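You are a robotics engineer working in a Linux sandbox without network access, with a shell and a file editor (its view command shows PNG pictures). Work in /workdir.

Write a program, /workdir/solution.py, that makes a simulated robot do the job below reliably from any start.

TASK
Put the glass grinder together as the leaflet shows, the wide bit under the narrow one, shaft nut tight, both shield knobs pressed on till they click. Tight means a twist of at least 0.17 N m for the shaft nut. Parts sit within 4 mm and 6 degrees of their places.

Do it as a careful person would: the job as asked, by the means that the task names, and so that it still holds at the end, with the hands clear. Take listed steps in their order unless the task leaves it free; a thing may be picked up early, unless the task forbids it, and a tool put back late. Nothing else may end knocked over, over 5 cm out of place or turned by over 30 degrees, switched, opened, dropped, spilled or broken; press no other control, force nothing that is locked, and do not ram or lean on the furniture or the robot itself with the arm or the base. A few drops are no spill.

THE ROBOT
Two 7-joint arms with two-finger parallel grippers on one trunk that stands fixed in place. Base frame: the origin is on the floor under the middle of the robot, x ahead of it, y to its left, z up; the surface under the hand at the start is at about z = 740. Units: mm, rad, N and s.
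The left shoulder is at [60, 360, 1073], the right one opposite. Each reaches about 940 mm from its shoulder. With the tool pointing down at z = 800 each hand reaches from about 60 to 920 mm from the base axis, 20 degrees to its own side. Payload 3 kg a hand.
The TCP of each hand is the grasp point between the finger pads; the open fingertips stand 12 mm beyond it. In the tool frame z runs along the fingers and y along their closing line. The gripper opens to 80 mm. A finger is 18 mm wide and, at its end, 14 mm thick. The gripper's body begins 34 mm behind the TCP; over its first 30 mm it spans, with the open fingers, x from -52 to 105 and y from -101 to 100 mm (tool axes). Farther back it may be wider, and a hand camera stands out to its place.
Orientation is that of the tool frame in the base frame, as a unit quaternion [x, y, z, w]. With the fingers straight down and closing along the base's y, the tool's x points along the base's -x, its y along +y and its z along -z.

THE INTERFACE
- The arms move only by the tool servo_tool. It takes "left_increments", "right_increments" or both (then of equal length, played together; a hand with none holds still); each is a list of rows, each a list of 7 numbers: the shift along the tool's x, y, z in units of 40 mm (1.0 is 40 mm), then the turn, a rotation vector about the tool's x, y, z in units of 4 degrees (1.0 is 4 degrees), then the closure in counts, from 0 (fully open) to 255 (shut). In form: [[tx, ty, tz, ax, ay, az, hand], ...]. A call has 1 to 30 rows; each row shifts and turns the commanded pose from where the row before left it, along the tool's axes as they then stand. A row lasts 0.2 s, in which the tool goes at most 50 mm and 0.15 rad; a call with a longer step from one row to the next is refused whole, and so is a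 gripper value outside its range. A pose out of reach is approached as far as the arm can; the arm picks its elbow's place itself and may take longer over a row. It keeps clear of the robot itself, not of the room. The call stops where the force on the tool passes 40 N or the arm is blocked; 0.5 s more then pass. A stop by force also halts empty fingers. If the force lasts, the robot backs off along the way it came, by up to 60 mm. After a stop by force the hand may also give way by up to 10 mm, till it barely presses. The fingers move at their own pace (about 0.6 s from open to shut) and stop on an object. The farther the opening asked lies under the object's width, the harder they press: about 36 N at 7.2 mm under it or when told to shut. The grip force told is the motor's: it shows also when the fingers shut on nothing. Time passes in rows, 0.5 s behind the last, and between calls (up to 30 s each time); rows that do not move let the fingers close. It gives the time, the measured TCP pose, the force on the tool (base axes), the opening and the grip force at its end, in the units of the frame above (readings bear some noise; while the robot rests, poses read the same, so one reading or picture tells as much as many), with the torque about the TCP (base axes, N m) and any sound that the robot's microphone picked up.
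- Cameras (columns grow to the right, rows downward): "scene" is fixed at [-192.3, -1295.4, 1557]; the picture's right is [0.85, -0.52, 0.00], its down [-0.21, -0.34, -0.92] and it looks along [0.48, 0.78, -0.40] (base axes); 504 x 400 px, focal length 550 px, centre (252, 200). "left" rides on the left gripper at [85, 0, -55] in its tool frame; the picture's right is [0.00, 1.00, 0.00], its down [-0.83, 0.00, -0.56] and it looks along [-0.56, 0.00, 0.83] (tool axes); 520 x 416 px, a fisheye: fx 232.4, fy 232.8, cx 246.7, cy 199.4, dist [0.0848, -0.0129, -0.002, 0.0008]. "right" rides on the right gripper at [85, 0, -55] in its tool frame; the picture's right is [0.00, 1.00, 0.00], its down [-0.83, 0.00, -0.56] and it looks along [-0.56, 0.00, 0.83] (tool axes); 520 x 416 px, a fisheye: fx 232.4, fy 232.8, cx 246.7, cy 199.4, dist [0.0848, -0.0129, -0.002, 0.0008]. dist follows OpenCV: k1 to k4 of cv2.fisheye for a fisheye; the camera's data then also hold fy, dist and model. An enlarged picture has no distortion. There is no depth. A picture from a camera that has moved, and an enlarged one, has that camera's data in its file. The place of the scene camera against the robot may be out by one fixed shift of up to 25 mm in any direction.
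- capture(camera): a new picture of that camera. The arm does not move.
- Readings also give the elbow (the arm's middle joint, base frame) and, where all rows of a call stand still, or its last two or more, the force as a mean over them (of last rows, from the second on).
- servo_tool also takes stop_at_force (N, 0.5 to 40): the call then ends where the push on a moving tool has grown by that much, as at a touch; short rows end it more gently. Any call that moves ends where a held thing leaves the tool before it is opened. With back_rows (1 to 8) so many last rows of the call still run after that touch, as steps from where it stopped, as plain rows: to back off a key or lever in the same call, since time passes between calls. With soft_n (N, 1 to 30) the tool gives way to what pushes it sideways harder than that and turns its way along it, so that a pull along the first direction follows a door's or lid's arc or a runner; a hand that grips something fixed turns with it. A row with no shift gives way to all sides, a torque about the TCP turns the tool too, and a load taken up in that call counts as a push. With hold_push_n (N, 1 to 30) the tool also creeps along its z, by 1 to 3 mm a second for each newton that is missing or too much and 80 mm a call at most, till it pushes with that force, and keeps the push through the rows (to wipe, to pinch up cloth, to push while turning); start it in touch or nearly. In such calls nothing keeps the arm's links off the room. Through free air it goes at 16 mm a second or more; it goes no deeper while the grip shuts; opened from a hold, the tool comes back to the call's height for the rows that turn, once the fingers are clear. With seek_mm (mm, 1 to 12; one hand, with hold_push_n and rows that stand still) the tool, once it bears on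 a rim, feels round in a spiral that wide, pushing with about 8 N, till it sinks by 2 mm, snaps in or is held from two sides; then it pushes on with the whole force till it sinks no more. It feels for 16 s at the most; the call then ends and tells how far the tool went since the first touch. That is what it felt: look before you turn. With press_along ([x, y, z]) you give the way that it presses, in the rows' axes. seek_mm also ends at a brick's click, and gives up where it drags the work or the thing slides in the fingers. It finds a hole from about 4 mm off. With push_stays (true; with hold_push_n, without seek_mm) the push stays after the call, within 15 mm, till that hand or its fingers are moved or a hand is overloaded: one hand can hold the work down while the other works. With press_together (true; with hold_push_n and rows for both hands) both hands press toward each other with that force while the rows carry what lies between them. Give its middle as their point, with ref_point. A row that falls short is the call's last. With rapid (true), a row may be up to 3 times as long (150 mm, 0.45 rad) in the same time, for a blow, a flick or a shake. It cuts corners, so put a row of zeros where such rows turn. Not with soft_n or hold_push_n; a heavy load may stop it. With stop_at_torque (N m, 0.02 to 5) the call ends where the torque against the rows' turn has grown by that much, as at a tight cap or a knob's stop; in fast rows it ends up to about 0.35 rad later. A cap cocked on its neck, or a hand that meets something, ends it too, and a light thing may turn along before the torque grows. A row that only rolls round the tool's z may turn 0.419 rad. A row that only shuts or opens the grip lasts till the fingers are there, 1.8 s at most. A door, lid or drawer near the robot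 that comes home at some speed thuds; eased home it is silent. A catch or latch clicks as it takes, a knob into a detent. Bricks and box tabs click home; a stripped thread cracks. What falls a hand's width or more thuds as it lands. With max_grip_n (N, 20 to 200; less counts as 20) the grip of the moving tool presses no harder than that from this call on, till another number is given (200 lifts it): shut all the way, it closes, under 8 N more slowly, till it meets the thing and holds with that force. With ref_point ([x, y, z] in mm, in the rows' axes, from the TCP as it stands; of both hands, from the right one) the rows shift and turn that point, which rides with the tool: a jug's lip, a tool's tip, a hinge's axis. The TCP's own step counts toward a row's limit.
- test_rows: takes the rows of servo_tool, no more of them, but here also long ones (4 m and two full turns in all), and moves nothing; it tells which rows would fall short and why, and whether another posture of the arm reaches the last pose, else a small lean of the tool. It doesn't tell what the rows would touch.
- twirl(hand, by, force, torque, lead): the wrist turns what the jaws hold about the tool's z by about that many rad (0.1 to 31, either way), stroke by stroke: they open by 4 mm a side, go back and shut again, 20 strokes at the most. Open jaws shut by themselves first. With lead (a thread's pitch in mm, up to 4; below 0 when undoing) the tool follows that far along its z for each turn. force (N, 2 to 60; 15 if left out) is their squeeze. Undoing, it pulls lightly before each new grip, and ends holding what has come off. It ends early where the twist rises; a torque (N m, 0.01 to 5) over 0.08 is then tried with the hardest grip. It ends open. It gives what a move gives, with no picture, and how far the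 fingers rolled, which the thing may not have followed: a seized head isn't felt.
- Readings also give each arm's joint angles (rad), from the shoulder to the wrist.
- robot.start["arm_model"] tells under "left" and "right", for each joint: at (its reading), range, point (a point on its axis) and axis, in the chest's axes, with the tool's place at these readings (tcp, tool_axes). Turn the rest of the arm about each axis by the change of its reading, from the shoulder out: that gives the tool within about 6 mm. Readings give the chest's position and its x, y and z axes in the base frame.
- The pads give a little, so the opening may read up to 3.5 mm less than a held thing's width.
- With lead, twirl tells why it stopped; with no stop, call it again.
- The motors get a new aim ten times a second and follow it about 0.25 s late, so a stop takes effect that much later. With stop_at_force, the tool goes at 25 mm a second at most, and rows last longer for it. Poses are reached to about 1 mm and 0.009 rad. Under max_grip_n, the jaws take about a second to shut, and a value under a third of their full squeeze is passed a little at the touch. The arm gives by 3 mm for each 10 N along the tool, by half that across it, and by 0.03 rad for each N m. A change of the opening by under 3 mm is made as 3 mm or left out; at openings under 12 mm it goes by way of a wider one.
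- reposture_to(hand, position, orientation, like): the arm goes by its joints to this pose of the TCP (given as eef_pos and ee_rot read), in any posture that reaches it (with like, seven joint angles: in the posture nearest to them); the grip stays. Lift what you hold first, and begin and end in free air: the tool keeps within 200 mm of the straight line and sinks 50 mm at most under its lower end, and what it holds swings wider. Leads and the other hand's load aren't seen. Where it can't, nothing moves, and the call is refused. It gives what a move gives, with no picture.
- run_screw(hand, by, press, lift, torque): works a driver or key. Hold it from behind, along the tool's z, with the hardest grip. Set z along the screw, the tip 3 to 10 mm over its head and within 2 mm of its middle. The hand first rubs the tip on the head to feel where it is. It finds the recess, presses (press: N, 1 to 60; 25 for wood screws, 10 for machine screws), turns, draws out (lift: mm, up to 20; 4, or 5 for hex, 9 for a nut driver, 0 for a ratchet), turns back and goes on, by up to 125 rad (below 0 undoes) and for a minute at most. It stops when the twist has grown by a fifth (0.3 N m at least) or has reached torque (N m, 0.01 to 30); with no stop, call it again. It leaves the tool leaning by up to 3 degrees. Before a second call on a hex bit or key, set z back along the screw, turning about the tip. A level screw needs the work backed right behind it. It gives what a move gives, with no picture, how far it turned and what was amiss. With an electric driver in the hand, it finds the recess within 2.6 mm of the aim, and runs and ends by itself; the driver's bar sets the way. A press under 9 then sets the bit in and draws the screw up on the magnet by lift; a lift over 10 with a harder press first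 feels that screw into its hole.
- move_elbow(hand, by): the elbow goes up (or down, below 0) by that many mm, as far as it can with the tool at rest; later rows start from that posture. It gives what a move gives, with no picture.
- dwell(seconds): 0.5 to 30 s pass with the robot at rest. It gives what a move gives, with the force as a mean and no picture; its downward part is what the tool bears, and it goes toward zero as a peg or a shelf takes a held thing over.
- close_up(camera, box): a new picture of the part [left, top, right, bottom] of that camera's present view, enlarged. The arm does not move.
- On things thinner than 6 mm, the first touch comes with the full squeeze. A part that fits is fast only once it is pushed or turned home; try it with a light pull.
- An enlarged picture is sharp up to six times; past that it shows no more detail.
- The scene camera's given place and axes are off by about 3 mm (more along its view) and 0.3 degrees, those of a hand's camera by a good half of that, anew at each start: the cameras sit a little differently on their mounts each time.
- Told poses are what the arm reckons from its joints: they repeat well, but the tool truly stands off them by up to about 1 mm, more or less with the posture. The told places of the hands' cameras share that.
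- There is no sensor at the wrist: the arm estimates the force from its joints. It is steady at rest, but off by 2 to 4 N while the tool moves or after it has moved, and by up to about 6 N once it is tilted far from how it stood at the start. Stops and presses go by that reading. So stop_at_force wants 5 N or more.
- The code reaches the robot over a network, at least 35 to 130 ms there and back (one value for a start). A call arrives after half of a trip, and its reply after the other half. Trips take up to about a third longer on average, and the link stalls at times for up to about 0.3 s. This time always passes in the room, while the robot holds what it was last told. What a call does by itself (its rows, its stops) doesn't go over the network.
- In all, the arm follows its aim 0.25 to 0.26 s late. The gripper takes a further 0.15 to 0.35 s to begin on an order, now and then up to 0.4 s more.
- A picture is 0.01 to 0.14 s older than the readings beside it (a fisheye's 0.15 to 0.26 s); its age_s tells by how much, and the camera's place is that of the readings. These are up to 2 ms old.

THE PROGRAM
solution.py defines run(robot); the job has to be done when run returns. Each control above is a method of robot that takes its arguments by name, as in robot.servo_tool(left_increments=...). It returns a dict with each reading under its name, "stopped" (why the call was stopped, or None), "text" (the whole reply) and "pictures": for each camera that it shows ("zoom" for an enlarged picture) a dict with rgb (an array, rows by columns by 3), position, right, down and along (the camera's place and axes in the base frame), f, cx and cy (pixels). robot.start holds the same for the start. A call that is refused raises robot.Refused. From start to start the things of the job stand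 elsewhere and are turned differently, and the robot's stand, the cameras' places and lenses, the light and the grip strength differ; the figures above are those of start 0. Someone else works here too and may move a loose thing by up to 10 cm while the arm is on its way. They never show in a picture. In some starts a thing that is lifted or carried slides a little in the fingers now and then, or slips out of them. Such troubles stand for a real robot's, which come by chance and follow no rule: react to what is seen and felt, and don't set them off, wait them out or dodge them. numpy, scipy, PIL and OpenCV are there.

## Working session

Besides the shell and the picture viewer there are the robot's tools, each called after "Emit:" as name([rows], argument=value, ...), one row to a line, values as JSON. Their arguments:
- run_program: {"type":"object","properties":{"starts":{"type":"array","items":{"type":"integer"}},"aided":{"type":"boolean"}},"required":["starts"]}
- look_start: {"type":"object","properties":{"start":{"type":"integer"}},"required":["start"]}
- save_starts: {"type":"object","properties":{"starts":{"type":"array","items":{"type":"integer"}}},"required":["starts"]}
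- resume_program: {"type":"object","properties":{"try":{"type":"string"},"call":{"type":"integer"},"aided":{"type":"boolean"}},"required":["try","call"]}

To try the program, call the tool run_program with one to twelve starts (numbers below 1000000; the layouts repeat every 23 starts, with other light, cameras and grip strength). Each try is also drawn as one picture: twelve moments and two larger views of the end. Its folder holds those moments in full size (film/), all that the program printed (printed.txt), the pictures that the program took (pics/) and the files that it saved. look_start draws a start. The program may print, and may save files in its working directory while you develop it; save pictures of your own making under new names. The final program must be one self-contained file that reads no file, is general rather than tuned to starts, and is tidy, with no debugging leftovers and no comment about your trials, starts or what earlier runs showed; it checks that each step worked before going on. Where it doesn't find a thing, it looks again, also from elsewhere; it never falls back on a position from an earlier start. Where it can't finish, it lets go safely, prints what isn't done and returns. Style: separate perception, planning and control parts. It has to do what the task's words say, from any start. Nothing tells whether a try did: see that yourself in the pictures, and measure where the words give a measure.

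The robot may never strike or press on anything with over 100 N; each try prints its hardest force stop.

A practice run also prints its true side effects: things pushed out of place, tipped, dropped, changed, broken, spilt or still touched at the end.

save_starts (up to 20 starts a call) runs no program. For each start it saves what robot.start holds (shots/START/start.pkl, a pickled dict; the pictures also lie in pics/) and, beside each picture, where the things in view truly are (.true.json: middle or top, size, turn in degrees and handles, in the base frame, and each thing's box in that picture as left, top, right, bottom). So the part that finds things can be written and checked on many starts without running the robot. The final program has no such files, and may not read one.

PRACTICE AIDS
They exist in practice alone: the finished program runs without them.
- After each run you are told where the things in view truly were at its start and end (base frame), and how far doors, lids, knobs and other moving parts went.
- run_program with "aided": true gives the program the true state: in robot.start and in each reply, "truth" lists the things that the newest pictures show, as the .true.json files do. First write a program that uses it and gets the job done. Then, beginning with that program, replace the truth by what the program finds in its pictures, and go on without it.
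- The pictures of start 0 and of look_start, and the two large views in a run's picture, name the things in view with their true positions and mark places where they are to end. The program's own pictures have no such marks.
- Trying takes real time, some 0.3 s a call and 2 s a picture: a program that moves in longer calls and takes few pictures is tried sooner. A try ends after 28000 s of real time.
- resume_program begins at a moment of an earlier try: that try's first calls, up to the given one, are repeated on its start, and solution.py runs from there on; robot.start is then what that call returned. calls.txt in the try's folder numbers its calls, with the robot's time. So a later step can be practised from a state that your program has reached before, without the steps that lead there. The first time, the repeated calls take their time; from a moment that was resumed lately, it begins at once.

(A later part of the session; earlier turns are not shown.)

View /tmp/sheet0.png

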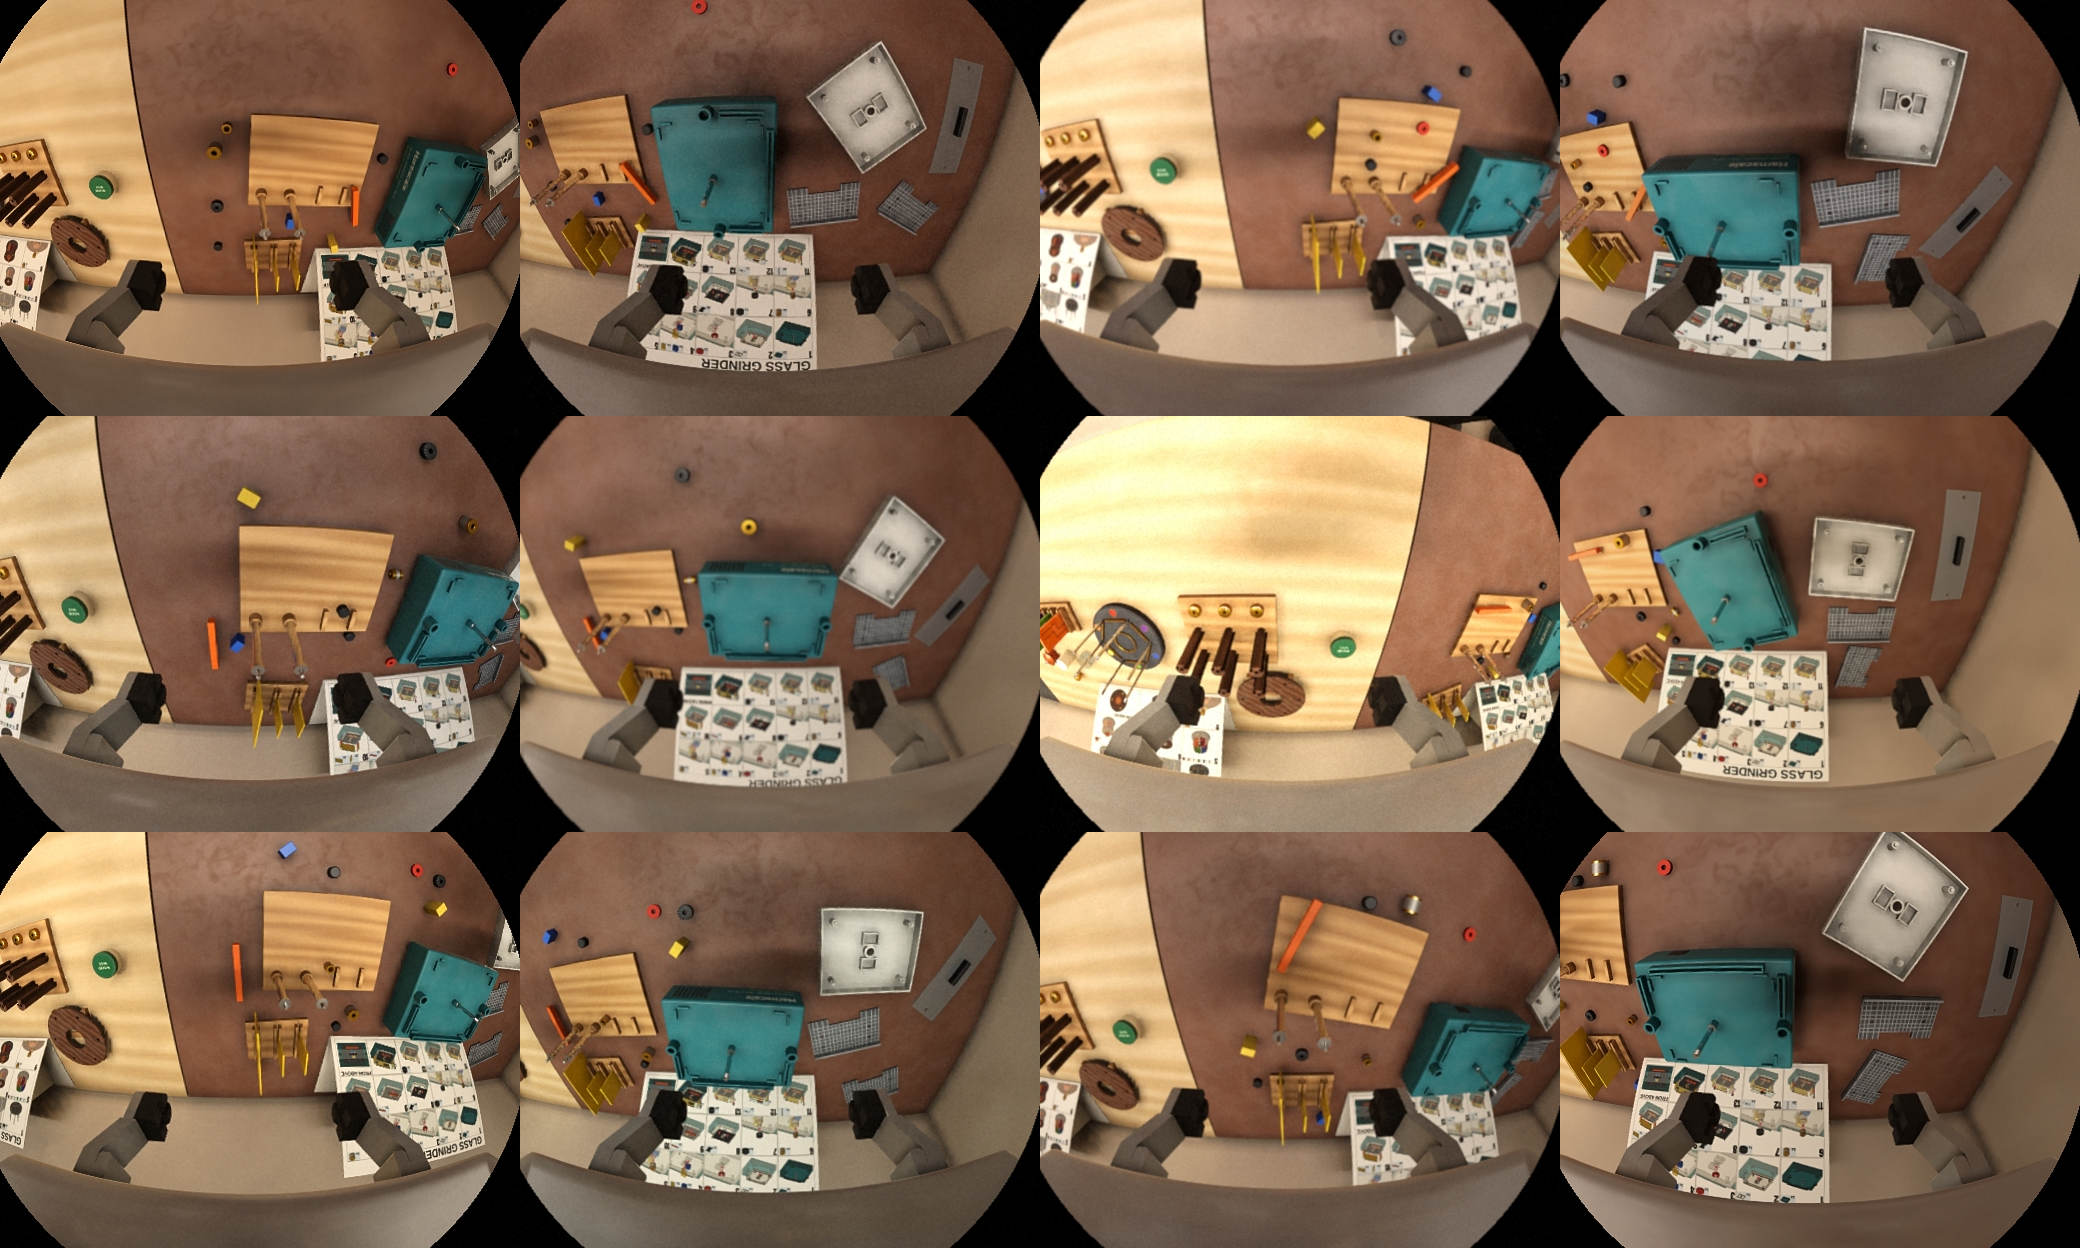

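View /tmp/sheet1.png

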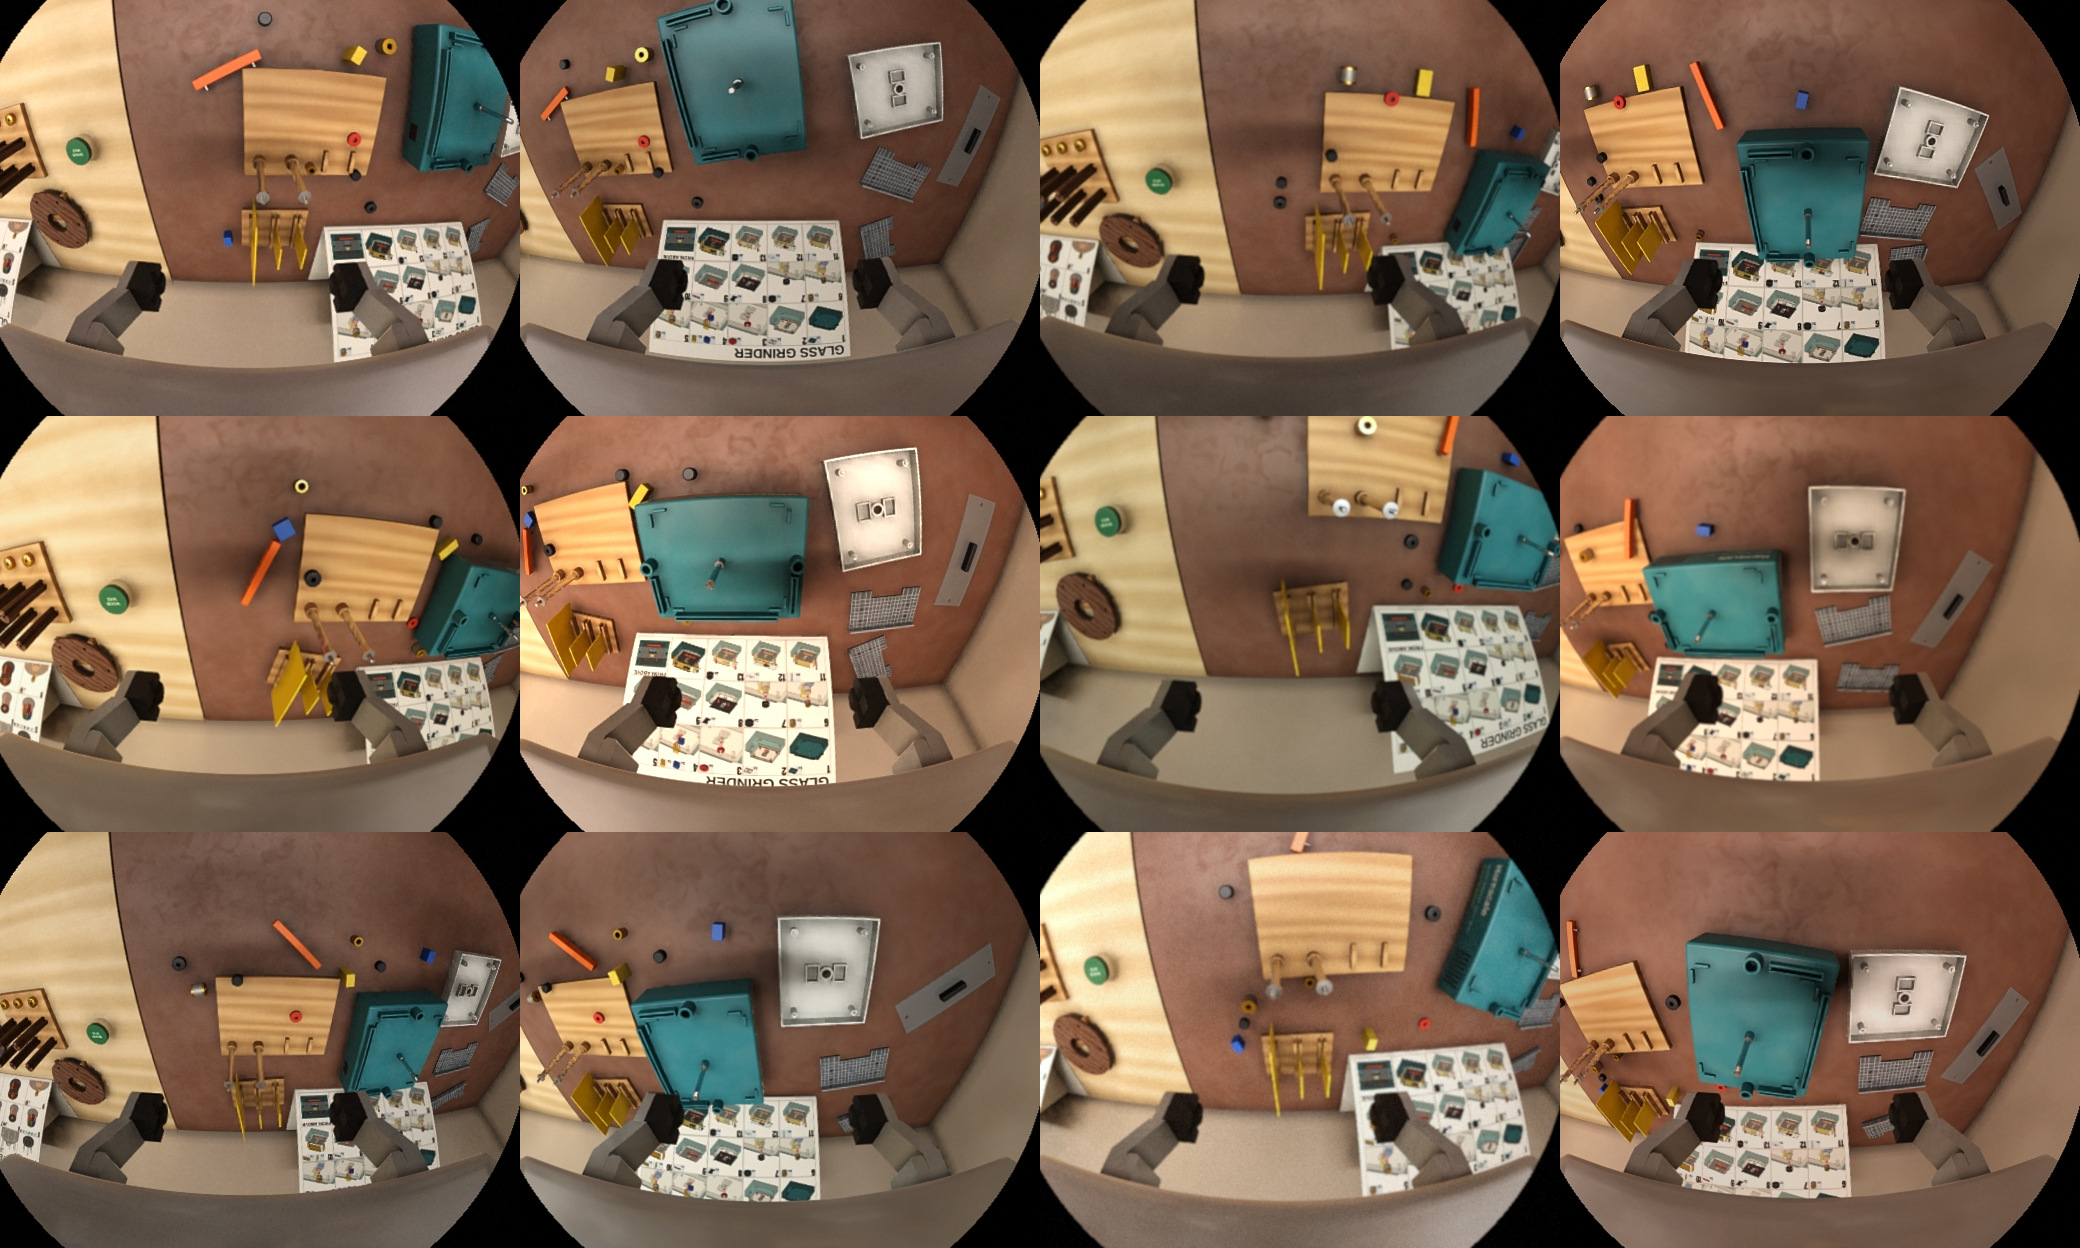

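```bash
cd /workdir; cat > lay2.py <<'E'
import json,sys,pickle,collections
import numpy as np
D=collections.defaultdict(list)
for s in range(23):
    things={}
    for c in ['scene','left','right']:
        for t in json.load(open(f'shots/{s}/pics/000_{c}.true.json'))['things']:
            things[(t['name'],tuple(t['centre']))]=t
    for k in sorted(things):
        t=things[k]
        D[t['name']].append((s,*[int(v) for v in t['centre']],int(t['yaw']),t['tilt']))
for n,v in D.items():
    print(n); print('  ',' '.join('%d:(%d,%d,%d|%d,%d)'%x for x in v))
E
python3 lay2.py
```

```text
eye shield
   0:(563,656,750|-177,0) 1:(780,610,750|-27,0) 2:(659,722,750|-29,0) 3:(572,700,750|6,0) 4:(558,656,750|-28,0) 5:(600,603,750|-173,0) 6:(621,683,750|169,0) 7:(703,665,750|-136,0) 8:(639,602,750|-1,0) 9:(673,774,750|161,0) 10:(556,556,750|128,0) 11:(658,662,750|-21,0) 12:(597,756,750|164,0) 13:(785,581,750|23,0) 14:(564,659,750|-16,0) 15:(602,656,750|11,0) 16:(643,696,750|-160,0) 17:(606,648,750|-174,0) 18:(477,629,750|11,0) 19:(737,569,750|-14,0) 20:(666,614,750|0,0) 21:(649,660,750|15,0) 22:(646,624,750|-31,0)
filler block
   0:(744,-119,752|79,90) 1:(558,-89,752|-117,0) 2:(729,-166,752|-36,0) 3:(587,91,748|-17,90) 4:(471,-175,752|131,0) 5:(918,-209,752|-28,0) 6:(867,-238,752|9,0) 7:(532,207,752|167,0) 8:(549,-288,748|31,90) 9:(518,287,752|78,0) 10:(473,127,752|-6,0) 11:(818,-265,752|-155,0) 12:(653,-156,752|170,0) 13:(650,-63,752|86,90) 14:(770,210,752|20,0) 15:(860,-239,752|180,0) 16:(901,-148,752|81,0) 17:(531,11,766|37,0) 18:(492,18,752|34,0) 19:(810,-356,752|-62,0) 20:(583,-381,752|83,0) 21:(508,-42,752|-85,0) 22:(830,172,752|136,0)
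grinder housing
   0:(665,190,815|-1,0) 1:(740,141,815|-90,0) 2:(649,250,815|-91,0) 3:(650,253,815|15,0) 4:(703,196,815|-94,0) 5:(695,84,815|88,0) 6:(538,176,815|-172,0) 7:(697,212,815|-179,0) 8:(655,130,815|-90,0) 9:(654,295,815|-90,0) 10:(676,89,815|-176,0) 11:(594,211,815|-10,0) 12:(680,299,815|-3,0) 13:(655,80,815|-90,0) 14:(625,191,815|91,0) 15:(677,188,815|-92,0) 16:(622,182,815|-89,0) 17:(679,234,815|159,0) 18:(664,184,815|-88,0) 19:(542,91,815|9,0) 20:(548,49,815|172,0) 21:(662,184,815|-20,0) 22:(562,110,815|179,0)
narrow grinding bit
   0:(544,-246,750|91,0) 1:(638,-183,764|116,0) 2:(591,96,748|4,90) 3:(724,84,748|120,90) 4:(665,-87,764|-158,0) 5:(728,-135,750|-131,0) 6:(692,-88,764|-85,0) 7:(811,-25,750|150,0) 8:(489,-270,750|151,0) 9:(796,167,750|-94,0) 10:(463,-37,750|-44,0) 11:(693,-136,750|-168,0) 12:(522,263,750|-8,0) 13:(574,-362,750|-96,0) 14:(509,-144,750|135,0) 15:(804,-50,750|-78,0) 16:(735,34,750|78,0) 17:(624,-229,750|-26,0) 18:(614,-238,750|68,0) 19:(689,-345,750|-147,0) 20:(563,-329,748|2,90) 21:(485,70,750|-98,0) 22:(560,-56,750|88,0)
narrow splash guard
   0:(850,-101,794|3,2) 0:(853,-146,794|3,2) 1:(879,-181,794|6,2) 1:(883,-226,794|6,2) 2:(900,-83,794|-4,2) 2:(903,-38,794|-4,2) 3:(882,-47,794|26,2) 3:(902,-87,794|26,2) 4:(835,-124,794|4,2) 4:(838,-169,794|4,2) 5:(818,-216,794|1,2) 5:(819,-261,794|1,2) 6:(843,-139,794|0,2) 6:(843,-94,794|0,2) 7:(785,-117,794|4,2) 7:(788,-162,794|4,2) 8:(834,-222,794|-12,2) 8:(843,-178,794|-12,2) 9:(834,-11,794|9,2) 9:(841,-55,794|9,2) 10:(844,-154,794|6,2) 10:(849,-199,794|6,2) 11:(846,-104,794|3,2) 11:(848,-149,794|3,2) 12:(812,5,794|6,2) 12:(817,-40,794|6,2) 13:(842,-272,794|-19,2) 13:(857,-230,794|-19,2) 14:(825,-141,794|-5,2) 14:(829,-97,794|-5,2) 15:(826,-96,794|2,2) 15:(827,-141,794|2,2) 16:(815,-138,794|0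,2) 16:(815,-93,794|0,2) 17:(852,-152,794|-14,2) 17:(863,-108,794|-14,2) 18:(850,-105,794|15,2) 18:(862,-149,794|15,2) 19:(880,-204,794|10,2) 19:(888,-248,794|10,2) 20:(804,-196,794|0,2) 20:(805,-241,794|0,2) 21:(866,-118,794|-27,2) 21:(887,-78,794|-27,2) 22:(903,-151,794|-21,2) 22:(919,-109,794|-21,2)
shaft seal
   0:(400,170,744|-33,0) 1:(619,-94,758|-54,0) 2:(800,170,744|-42,0) 3:(461,313,744|-72,0) 4:(465,71,744|-35,0) 5:(466,12,744|124,0) 6:(638,-16,758|-125,0) 7:(507,-109,758|1,0) 8:(715,-7,744|-55,180) 9:(785,248,744|-106,0) 10:(615,-133,758|-162,0) 11:(777,99,744|-1,0) 12:(604,-12,758|84,0) 13:(452,-5,744|107,0) 14:(427,-55,744|-139,0) 15:(457,131,744|121,0) 16:(781,-267,744|-63,0) 17:(625,-316,744|41,0) 18:(571,31,751|-173,90) 19:(433,-285,744|171,0) 20:(747,-99,744|104,0) 21:(728,-74,744|173,0) 22:(579,-182,758|-31,0)
shield post
   0:(672,-184,818|-91,0) 0:(673,-129,818|-91,0) 1:(730,-221,818|-89,0) 1:(730,-166,818|-89,0) 2:(675,-135,818|-90,0) 2:(675,-80,818|-90,0) 3:(675,-135,818|-90,0) 3:(675,-80,818|-90,0) 4:(686,-128,818|-89,0) 4:(687,-183,818|-89,0) 5:(587,-303,818|-100,0) 5:(596,-249,818|-100,0) 6:(682,-122,818|-89,0) 6:(683,-177,818|-89,0) 7:(653,-130,818|-89,0) 7:(654,-185,818|-89,0) 8:(675,-235,818|-90,0) 8:(675,-180,818|-90,0) 9:(636,5,818|-88,0) 9:(638,-50,818|-88,0) 10:(686,-260,818|-90,0) 10:(686,-205,818|-90,0) 11:(654,-132,818|-85,0) 11:(659,-187,818|-85,0) 12:(675,-85,818|-90,0) 12:(675,-30,818|-90,0) 13:(675,-285,818|-90,0) 13:(675,-230,818|-90,0) 14:(689,-175,818|-90,0) 14:(689,-120,818|-90,0) 15:(675,-185,818|-90,0) 15:(675,-130,818|-90,0) 16:(659,-128,818|-89,0) 16:(661,-183,818|-89,0) 17:(675,-185,818|-90,0) 17:(675,-130,818|-90,0) 18:(675,-185,818|-90,0) 18:(675,-130,818|-90,0) 19:(675,-285,818|-90,0) 19:(675,-230,818|-90,0) 20:(675,-285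,818|-90,0) 20:(675,-230,818|-90,0) 21:(675,-185,818|-90,0) 21:(675,-130,818|-90,0) 22:(725,-235,818|-90,0) 22:(725,-180,818|-90,0)
straight fence
   0:(700,13,759|-161,10) 1:(720,-43,768|135,5) 2:(733,-209,752|179,0) 3:(552,-113,766|-87,0) 4:(682,-254,752|3,0) 5:(490,-279,766|153,0) 6:(539,-228,746|116,90) 7:(519,63,752|-164,0) 8:(614,-321,752|155,0) 9:(498,137,760|-14,8) 10:(476,-144,752|48,0) 11:(451,-140,746|-19,90) 12:(878,-154,752|18,0) 13:(490,-296,754|179,90) 14:(745,2,746|-95,90) 15:(477,27,752|-61,0) 16:(649,-283,752|109,0) 17:(492,138,752|72,0) 18:(747,13,754|-159,93) 19:(593,-370,746|-108,90) 20:(498,-200,752|70,0) 21:(604,-86,766|80,0) 22:(750,-306,752|-142,0)
water tray
   0:(564,450,755|41,0) 1:(561,412,755|-3,0) 2:(533,495,755|-26,0) 3:(606,491,755|-94,0) 4:(537,439,755|95,0) 5:(536,354,755|152,0) 6:(538,458,755|-73,0) 7:(591,430,755|-98,0) 8:(577,372,755|-164,0) 9:(544,540,755|-178,0) 10:(539,293,755|-177,0) 11:(562,441,755|-86,0) 12:(520,545,755|14,0) 13:(560,326,755|-153,0) 14:(565,461,755|-84,0) 15:(543,444,755|-118,0) 16:(503,450,755|-136,0) 17:(555,496,755|173,0) 18:(565,447,755|-11,0) 19:(554,352,755|45,0) 20:(515,326,755|174,0) 21:(428,454,755|-120,0) 22:(543,373,755|124,0)
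wick sponge
   0:(805,-13,761|-162,0) 1:(627,-286,761|-43,0) 2:(486,-147,761|61,0) 3:(774,43,761|-129,0) 4:(527,115,761|-41,0) 5:(682,-363,761|-110,0) 6:(503,-43,761|-24,0) 7:(476,-54,748|91,90) 8:(553,-5,752|-175,90) 9:(510,-141,761|31,0) 10:(528,-49,761|-171,0) 11:(800,-20,761|-3,0) 12:(508,-92,761|-127,0) 13:(796,117,761|53,0) 14:(485,10,761|99,0) 15:(622,46,762|95,54) 16:(495,139,761|-45,0) 17:(737,27,761|-9,0) 18:(516,122,761|-24,0) 19:(468,-165,761|90,0) 20:(774,75,761|37,0) 21:(874,-240,761|-128,0) 22:(774,-61,761|-25,0)
wide grinding bit
   0:(585,-269,752|155,0) 1:(834,-30,752|115,0) 2:(486,219,752|160,0) 3:(540,16,766|-156,0) 4:(765,-15,752|-8,0) 5:(436,-113,752|-100,90) 6:(480,14,752|-123,0) 7:(477,-180,752|90,90) 8:(785,40,752|15,0) 9:(533,-1,766|-113,0) 10:(561,-318,752|8,90) 11:(734,-236,752|170,0) 12:(728,87,752|-19,0) 13:(649,-324,752|153,0) 14:(841,-249,752|-167,0) 15:(750,21,752|158,0) 16:(495,-218,752|-22,0) 17:(486,-201,752|-168,0) 18:(527,-163,766|-94,0) 19:(723,-42,752|-96,0) 20:(649,-350,752|-48,0) 21:(483,-111,752|33,0) 22:(793,84,752|-130,0)
wide splash guard
   0:(856,-191,794|3,2) 1:(887,-271,794|6,2) 2:(897,-128,794|-4,2) 3:(921,-128,794|26,2) 4:(841,-214,794|4,2) 5:(820,-306,794|1,2) 6:(842,-184,794|0,2) 7:(792,-207,794|4,2) 8:(824,-266,794|-12,2) 9:(848,-100,794|9,2) 10:(853,-244,794|6,2) 11:(851,-194,794|3,2) 12:(822,-85,794|6,2) 13:(828,-315,794|-19,2) 14:(821,-186,794|-5,2) 15:(829,-186,794|2,2) 16:(815,-183,794|0,2) 17:(842,-196,794|-14,2) 18:(873,-192,794|15,2) 19:(895,-293,794|10,2) 20:(805,-286,794|0,2) 21:(846,-159,794|-27,2) 22:(888,-193,794|-21,2)
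work grid
   0:(765,392,748|8,0) 0:(780,605,748|-29,0) 1:(731,362,748|11,0) 1:(896,438,748|-95,0) 2:(717,532,748|6,0) 2:(897,616,748|120,0) 3:(760,515,748|0,0) 3:(906,526,748|-99,0) 4:(714,426,748|15,0) 4:(887,536,748|22,0) 5:(731,396,748|-179,0) 5:(889,374,748|-111,0) 6:(720,506,748|-16,0) 6:(920,519,748|-67,0) 7:(769,409,748|-8,0) 7:(929,467,748|96,0) 8:(770,437,748|7,0) 8:(927,453,748|-63,0) 9:(714,560,748|14,0) 9:(892,617,748|-5,0) 10:(755,390,748|10,0) 10:(940,475,748|-149,0) 11:(730,465,748|5,0) 11:(922,511,748|-155,0) 12:(708,499,748|-13,0) 12:(901,581,748|-153,0) 13:(768,333,748|6,0) 13:(896,396,748|-2,0) 14:(726,422,748|5,0) 14:(822,580,748|-74,0) 15:(759,472,748|-16,0) 15:(917,541,748|-88,0) 16:(735,459,748|-156,0) 16:(902,557,748|36,0) 17:(762,470,748|-6,0) 17:(902,635,748|-176,0) 18:(768,468,748|20,0) 18:(850,673,748|176,0) 19:(747,395,748|-10,0) 19:(885,382,748|-2,0) 20:(758,298,748|-20,0) 20:(901,513,748|143,0) 21:(697,466,748|1,0) 21:(892,602,748|-171,0) 22:(735,394,748|-15,0) 22:(907,566,748|17,0)
```

```bash
mkdir -p /workdir/dev && cd /workdir/dev && cat > lib0.py <<'E'
import numpy as np, pickle, cv2
from scipy.spatial.transform import Rotation as Rot
DOWN=np.array([[-1.,0,0],[0,1,0],[0,0,-1]])
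def rz(a): return Rot.from_euler('z',a,degrees=True).as_matrix()
def ry(a): return Rot.from_euler('y',a,degrees=True).as_matrix()
def rx(a): return Rot.from_euler('x',a,degrees=True).as_matrix()
class Bot:
    def __init__(s,robot):
        s.r=robot; s.last=robot.start; s.g={'left':0,'right':0}; s.n=0
        s.cmd={h:s.pose(h) for h in ('left','right')}
    def pose(s,h):
        return np.array(s.last[h+'_eef_pos'],float),Rot.from_quat(s.last[h+'_ee_rot']).as_matrix()
    def rows(s,h,p,R,step=40,turn=0.13,p0=None,R0=None):
        if p0 is None: p0,R0=s.pose(h)
        rv=Rot.from_matrix(R0.T@R).as_rotvec()
        n=max(1,int(np.ceil(max(np.linalg.norm(p-p0)/step,np.linalg.norm(rv)/turn))))
        out=[];Rc=R0
        for i in range(n):
            out.append([*(Rc.T@(p-p0)/n/40),*(np.degrees(rv)/n/4),s.g[h]])
            Rc=Rc@Rot.from_rotvec(rv/n).as_matrix()
        return [[float(v) for v in r] for r in out]
    def move(s,h,p,R,step=40,turn=0.13,**k):
        p=np.array(p,float)
        rows=s.rows(h,p,R,step,turn)
        for i in range(0,len(rows),30):
            s.last=s.r.servo_tool(**{h+'_increments':rows[i:i+30]},**k)
            if s.last['stopped']: print('stopped',s.last['stopped']); break
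        pp,RR=s.pose(h)
        print(h,'err',np.round(pp-p,1),round(np.degrees(Rot.from_matrix(RR.T@R).magnitude()),2),'q',s.last[h+'_joint angles'],'F',s.last[h+'_ft_force'])
        return s.last
    def look(s,h,target,R,dist):
        along=R@np.array([-0.5647,0,0.8253])
        cam=np.array(target,float)-along*dist
        s.move(h,cam-R@np.array([85.,0,-55]),R)
    def shot(s,h,name,box=None):
        r=s.r.capture(camera=h) if box is None else s.r.close_up(camera=h,box=box)
        pic=r['pictures'][h if box is None else 'zoom']
        pickle.dump((pic,r.get('truth')),open(name+'.pkl','wb'))
        cv2.imwrite(name+'.png',pic['rgb'][:,:,::-1])
        return pic
E
cat > e1.py <<'E'
def run(robot):
    b=Bot(robot)
    import time
    R=ry(-20)@DOWN
    b.look('left',(900,190,850),R,330)
    t=time.time()
    p=b.shot('left','a0'); print(time.time()-t)
    print(robot.capture(camera='left')['text'])
    r=robot.close_up(camera='left',box=[130,90,370,300]); print(r['text']); print({k:(v.shape if k=='rgb' else v) for k,v in r['pictures']['zoom'].items()})
    k=0
    for y in (80,150,220):
        for x in (120,205,290):
            b.shot('left','z%d'%k,[x,y,x+100,y+80]);k+=1
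E
cat lib0.py e1.py > ../solution.py
```

```text
(no output)
```

Emit:
run_program(starts=[0], aided=true)

```text
start 0: the program ran to its end; ended at 4 s after 13 calls; force stops 0; side effects: none; picture: runs/003_start0/film.png
truly, at the start (base frame, mm): grinder housing middle [665.0, 190.0, 815.0], turned -1.0 degrees; water tray middle [564.0, 450.0, 755.0], turned 41.0 degrees; work grid middle [765.0, 392.0, 748.0], turned 8.0 degrees; work grid middle [780.0, 605.0, 748.0], turned -29.0 degrees; shaft seal middle [400.0, 170.0, 744.0], turned -33.0 degrees; wide grinding bit middle [585.0, -269.0, 752.0], turned 155.0 degrees; narrow grinding bit middle [544.0, -246.0, 750.0], turned 91.0 degrees; wick sponge middle [805.0, -13.0, 761.0], turned -162.0 degrees; filler block middle [744.0, -119.0, 752.0], turned 79.0 degrees; straight fence middle [700.0, 13.0, 759.0], turned -161.0 degrees; wide splash guard middle [856.0, -191.0, 794.0], turned 3.0 degrees; narrow splash guard middle [850.0, -101.0, 794.0], turned 3.0 degrees; shield post middle [673.0, -129.0, 818.0], turned -91.0 degrees; narrow splash guard middle [853.0, -146.0, 794.0], turned 3.0 degrees; shield post middle [672.0, -184.0, 818.0], turned -91.0 degrees; eye shield middle [563.0, 656.0, 750.0], turned -177.0 degrees
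truly, at the end (base frame, mm): grinder housing middle [665.0, 190.0, 815.0], turned -1.0 degrees; water tray middle [564.0, 450.0, 755.0], turned 41.0 degrees; work grid middle [765.0, 392.0, 748.0], turned 8.0 degrees; work grid middle [780.0, 605.0, 748.0], turned -29.0 degrees; shaft seal middle [400.0, 170.0, 744.0], turned -33.0 degrees; wide grinding bit middle [585.0, -269.0, 752.0], turned 155.0 degrees; narrow grinding bit middle [544.0, -246.0, 750.0], turned 91.0 degrees; wick sponge middle [805.0, -13.0, 761.0], turned -162.0 degrees; filler block middle [744.0, -119.0, 752.0], turned 79.0 degrees; straight fence middle [700.0, 13.0, 759.0], turned -161.0 degrees; wide splash guard middle [856.0, -191.0, 794.0], turned 3.0 degrees; narrow splash guard middle [850.0, -101.0, 794.0], turned 3.0 degrees; shield post middle [673.0, -129.0, 818.0], turned -91.0 degrees; narrow splash guard middle [853.0, -146.0, 794.0], turned 3.0 degrees; shield post middle [672.0, -184.0, 818.0], turned -91.0 degrees; eye shield middle [563.0, 656.0, 750.0], turned -177.0 degrees
left err [0.1 0.7 0.1] 0.33 q [0.175, 0.333, 0.089, 1.866, -0.195, 0.611, 0.4] F [-1.4, -0.6, 2.2]
0.7965550422668457
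taken
1.89 times; it has an f, cx and cy of its own
{'position': array([ 631.4,  190.6, 1042.8]), 'right': array([-0.0046,  1.    , -0.0047]), 'down': array([0.5827, 0.0065, 0.8127]), 'along': array([ 0.8127,  0.0011, -0.5828]), 'f': 439.9, 'cx': 251.5, 'cy': 270.6, 'age_s': 0.172, 'rgb': (520, 520, 3)}
```

```bash
cd /workdir; ls -R runs/003_start0 | head -80; cat runs/003_start0/calls.txt
```

```text
runs/003_start0:
a0.pkl
a0.png
calls.txt
film
film.png
pics
printed.txt
solution.py
z0.pkl
z0.png
z1.pkl
z1.png
z2.pkl
z2.png
z3.pkl
z3.png
z4.pkl
z4.png
z5.pkl
z5.png
z6.pkl
z6.png
z7.pkl
z7.png
z8.pkl
z8.png

runs/003_start0/film:
00_0s.png
01_0s.png
02_0s.png
03_0s.png
04_0s.png
05_0s.png
06_4s.png
07_4s.png
08_4s.png
09_4s.png
10_4s.png
11_4s.png

runs/003_start0/pics:
000_left.json
000_left.png
000_right.json
000_right.png
000_scene.json
000_scene.png
002_left.json
002_left.png
003_left.json
003_left.png
004_zoom.json
004_zoom.png
005_zoom.json
005_zoom.png
006_zoom.json
006_zoom.png
007_zoom.json
007_zoom.png
008_zoom.json
008_zoom.png
009_zoom.json
009_zoom.png
010_zoom.json
010_zoom.png
011_zoom.json
011_zoom.png
012_zoom.json
012_zoom.png
013_zoom.json
013_zoom.png
1 2.4 s servo_tool
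2 2.5 s capture
3 2.7 s capture
4 2.8 s close_up
5 2.9 s close_up
6 3.0 s close_up
7 3.1 s close_up
8 3.2 s close_up
9 3.4 s close_up
10 3.5 s close_up
11 3.6 s close_up
12 3.7 s close_up
13 3.8 s close_up
```

View /workdir/runs/003_start0/film.png

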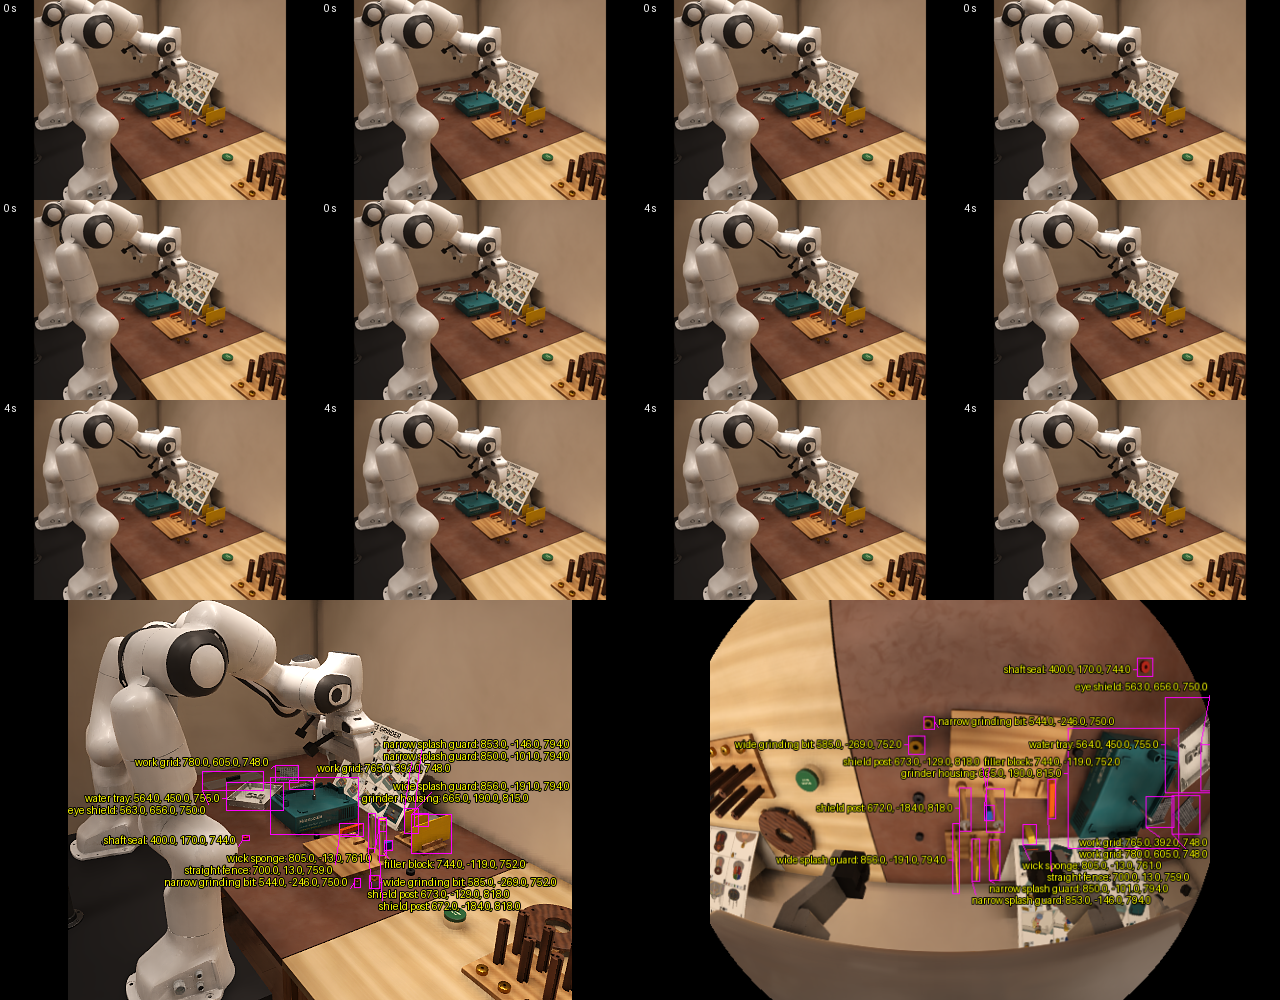

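View /workdir/runs/003_start0/a0.png

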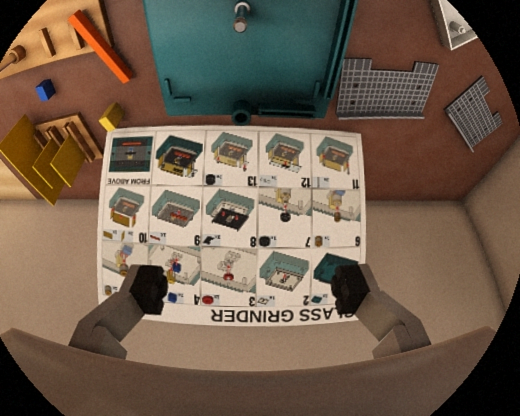

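```bash
cd /workdir/dev && cat > e1.py <<'E'
def run(robot):
    b=Bot(robot)
    R=ry(-25)@DOWN
    b.move('right',(450,-350,1080),DOWN)
    rows=[(945,945),(910,865),(877,785)]
    for i,(x,z) in enumerate(rows):
        for j,y in enumerate([322,247,172,97,22]):
            b.look('left',(x,y,z),R,240)
            b.shot('left','p%02d'%(i*5+j+1),[247-50,199-50,247+50,199+50])
E
cat lib0.py e1.py > ../solution.py
```

```text
(no output)
```

Emit:
run_program(starts=[0], aided=true)

```text
start 0: the program ran to its end; ended at 26 s after 31 calls; force stops 0; side effects: none; picture: runs/004_start0/film.png
truly, at the start (base frame, mm): grinder housing middle [665.0, 190.0, 815.0], turned -1.0 degrees; water tray middle [564.0, 450.0, 755.0], turned 41.0 degrees; work grid middle [765.0, 392.0, 748.0], turned 8.0 degrees; work grid middle [780.0, 605.0, 748.0], turned -29.0 degrees; shaft seal middle [400.0, 170.0, 744.0], turned -33.0 degrees; wide grinding bit middle [585.0, -269.0, 752.0], turned 155.0 degrees; narrow grinding bit middle [544.0, -246.0, 750.0], turned 91.0 degrees; wick sponge middle [805.0, -13.0, 761.0], turned -162.0 degrees; filler block middle [744.0, -119.0, 752.0], turned 79.0 degrees; straight fence middle [700.0, 13.0, 759.0], turned -161.0 degrees; wide splash guard middle [856.0, -191.0, 794.0], turned 3.0 degrees; narrow splash guard middle [850.0, -101.0, 794.0], turned 3.0 degrees; shield post middle [673.0, -129.0, 818.0], turned -91.0 degrees; narrow splash guard middle [853.0, -146.0, 794.0], turned 3.0 degrees; shield post middle [672.0, -184.0, 818.0], turned -91.0 degrees; eye shield middle [563.0, 656.0, 750.0], turned -177.0 degrees
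truly, at the end (base frame, mm): grinder housing middle [665.0, 190.0, 815.0], turned -1.0 degrees; water tray middle [564.0, 450.0, 755.0], turned 41.0 degrees; work grid middle [765.0, 392.0, 748.0], turned 8.0 degrees; work grid middle [780.0, 605.0, 748.0], turned -29.0 degrees; shaft seal middle [400.0, 170.0, 744.0], turned -33.0 degrees; wide grinding bit middle [585.0, -269.0, 752.0], turned 155.0 degrees; narrow grinding bit middle [544.0, -246.0, 750.0], turned 91.0 degrees; wick sponge middle [805.0, -13.0, 761.0], turned -162.0 degrees; filler block middle [744.0, -119.0, 752.0], turned 79.0 degrees; straight fence middle [700.0, 13.0, 759.0], turned -161.0 degrees; wide splash guard middle [856.0, -191.0, 794.0], turned 3.0 degrees; narrow splash guard middle [850.0, -101.0, 794.0], turned 3.0 degrees; shield post middle [673.0, -129.0, 818.0], turned -91.0 degrees; narrow splash guard middle [853.0, -146.0, 794.0], turned 3.0 degrees; shield post middle [672.0, -184.0, 818.0], turned -91.0 degrees; eye shield middle [563.0, 656.0, 750.0], turned -177.0 degrees
right err [ 0.3 -0.8 -0.2] 0.28 q [0.075, -0.494, -0.049, 2.543, -0.023, 1.091, 0.042] F [0.4, 0.3, 0.1]
left err [-0.3 -0.3 -0. ] 0.12 q [0.033, 0.536, 0.024, 1.501, -0.051, 0.672, 0.084] F [-1.4, 1.2, 1.5]
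left err [ 0.4 -0.5 -0. ] 0.18 q [0.145, 0.564, 0.009, 1.454, -0.106, 0.691, 0.22] F [-1.6, 1.8, 1.8]
left err [0.2 0.6 0.9] 0.18 q [0.255, 0.62, -0.005, 1.356, -0.155, 0.745, 0.346] F [-1.6, 2.5, 1.8]
left err [-0.3  0.1 -0.9] 0.13 q [0.356, 0.714, -0.012, 1.199, -0.188, 0.826, 0.449] F [-1.2, 0.6, 2.5]
left err [-0.7  0.2 -0.2] 0.29 q [0.449, 0.873, -0.016, 0.92, -0.204, 0.963, 0.518] F [-1.6, 0.4, 1.2]
left err [ 0.8 -0.5  0.2] 0.12 q [0.031, 0.527, 0.023, 1.733, -0.077, 0.449, 0.112] F [-1.7, 1.4, 2.3]
left err [ 0.5 -0.7 -0.2] 0.12 q [0.166, 0.548, -0.012, 1.696, -0.134, 0.471, 0.264] F [-2.4, 1.4, 2.3]
left err [-0.8  2.7  0.1] 0.29 q [0.283, 0.588, -0.035, 1.623, -0.178, 0.515, 0.389] F [-2.4, 2.7, 1.7]
left err [-0.3 -0.5 -0.2] 0.21 q [0.398, 0.665, -0.054, 1.491, -0.211, 0.583, 0.515] F [-1.3, 1.1, 0.6]
left err [0.1 0.2 0.6] 0.17 q [0.496, 0.775, -0.065, 1.292, -0.229, 0.695, 0.609] F [-1.3, 1.7, 0.8]
left err [0.5 0.8 0.5] 0.18 q [0.017, 0.576, 0.028, 1.892, -0.134, 0.237, 0.162] F [-1.2, 1.3, 1.5]
left err [-0.2 -0.8 -0.2] 0.12 q [0.192, 0.595, -0.044, 1.855, -0.171, 0.262, 0.318] F [-1.3, -0.5, 1.3]
left err [-0.  -1.  -0.3] 0.36 q [0.342, 0.639, -0.091, 1.775, -0.197, 0.314, 0.449] F [-2.4, 0.7, 1.3]
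left err [ 0.1  0.5 -0.3] 0.48 q [0.48, 0.703, -0.136, 1.655, -0.22, 0.393, 0.583] F [-1.0, 1.6, 0.8]
left err [-0.4 -0.6  0.3] 0.23 q [0.569, 0.791, -0.138, 1.489, -0.218, 0.487, 0.665] F [-0.7, 0.8, 3.0]
```

```bash
cd /workdir; cat > dev/mont.py <<'E'
import sys
from PIL import Image
# usage: mont.py out cols rot files...
out,cols,rot=sys.argv[1],int(sys.argv[2]),int(sys.argv[3])
ims=[Image.open(f).convert('RGB').rotate(rot,expand=True) for f in sys.argv[4:]]
w=max(i.width for i in ims);h=max(i.height for i in ims)
W=Image.new('RGB',(w*cols,h*((len(ims)+cols-1)//cols)))
for k,i in enumerate(ims): W.paste(i,((k%cols)*w,(k//cols)*h))
W.save(out)
E
R=runs/004_start0; python3 dev/mont.py /tmp/l1.png 3 180 $R/p0[1-6].png;  python3 dev/mont.py /tmp/l2.png 3 180 $R/p0[7-9].png $R/p1[0-5].png
```

```text
(no output)
```

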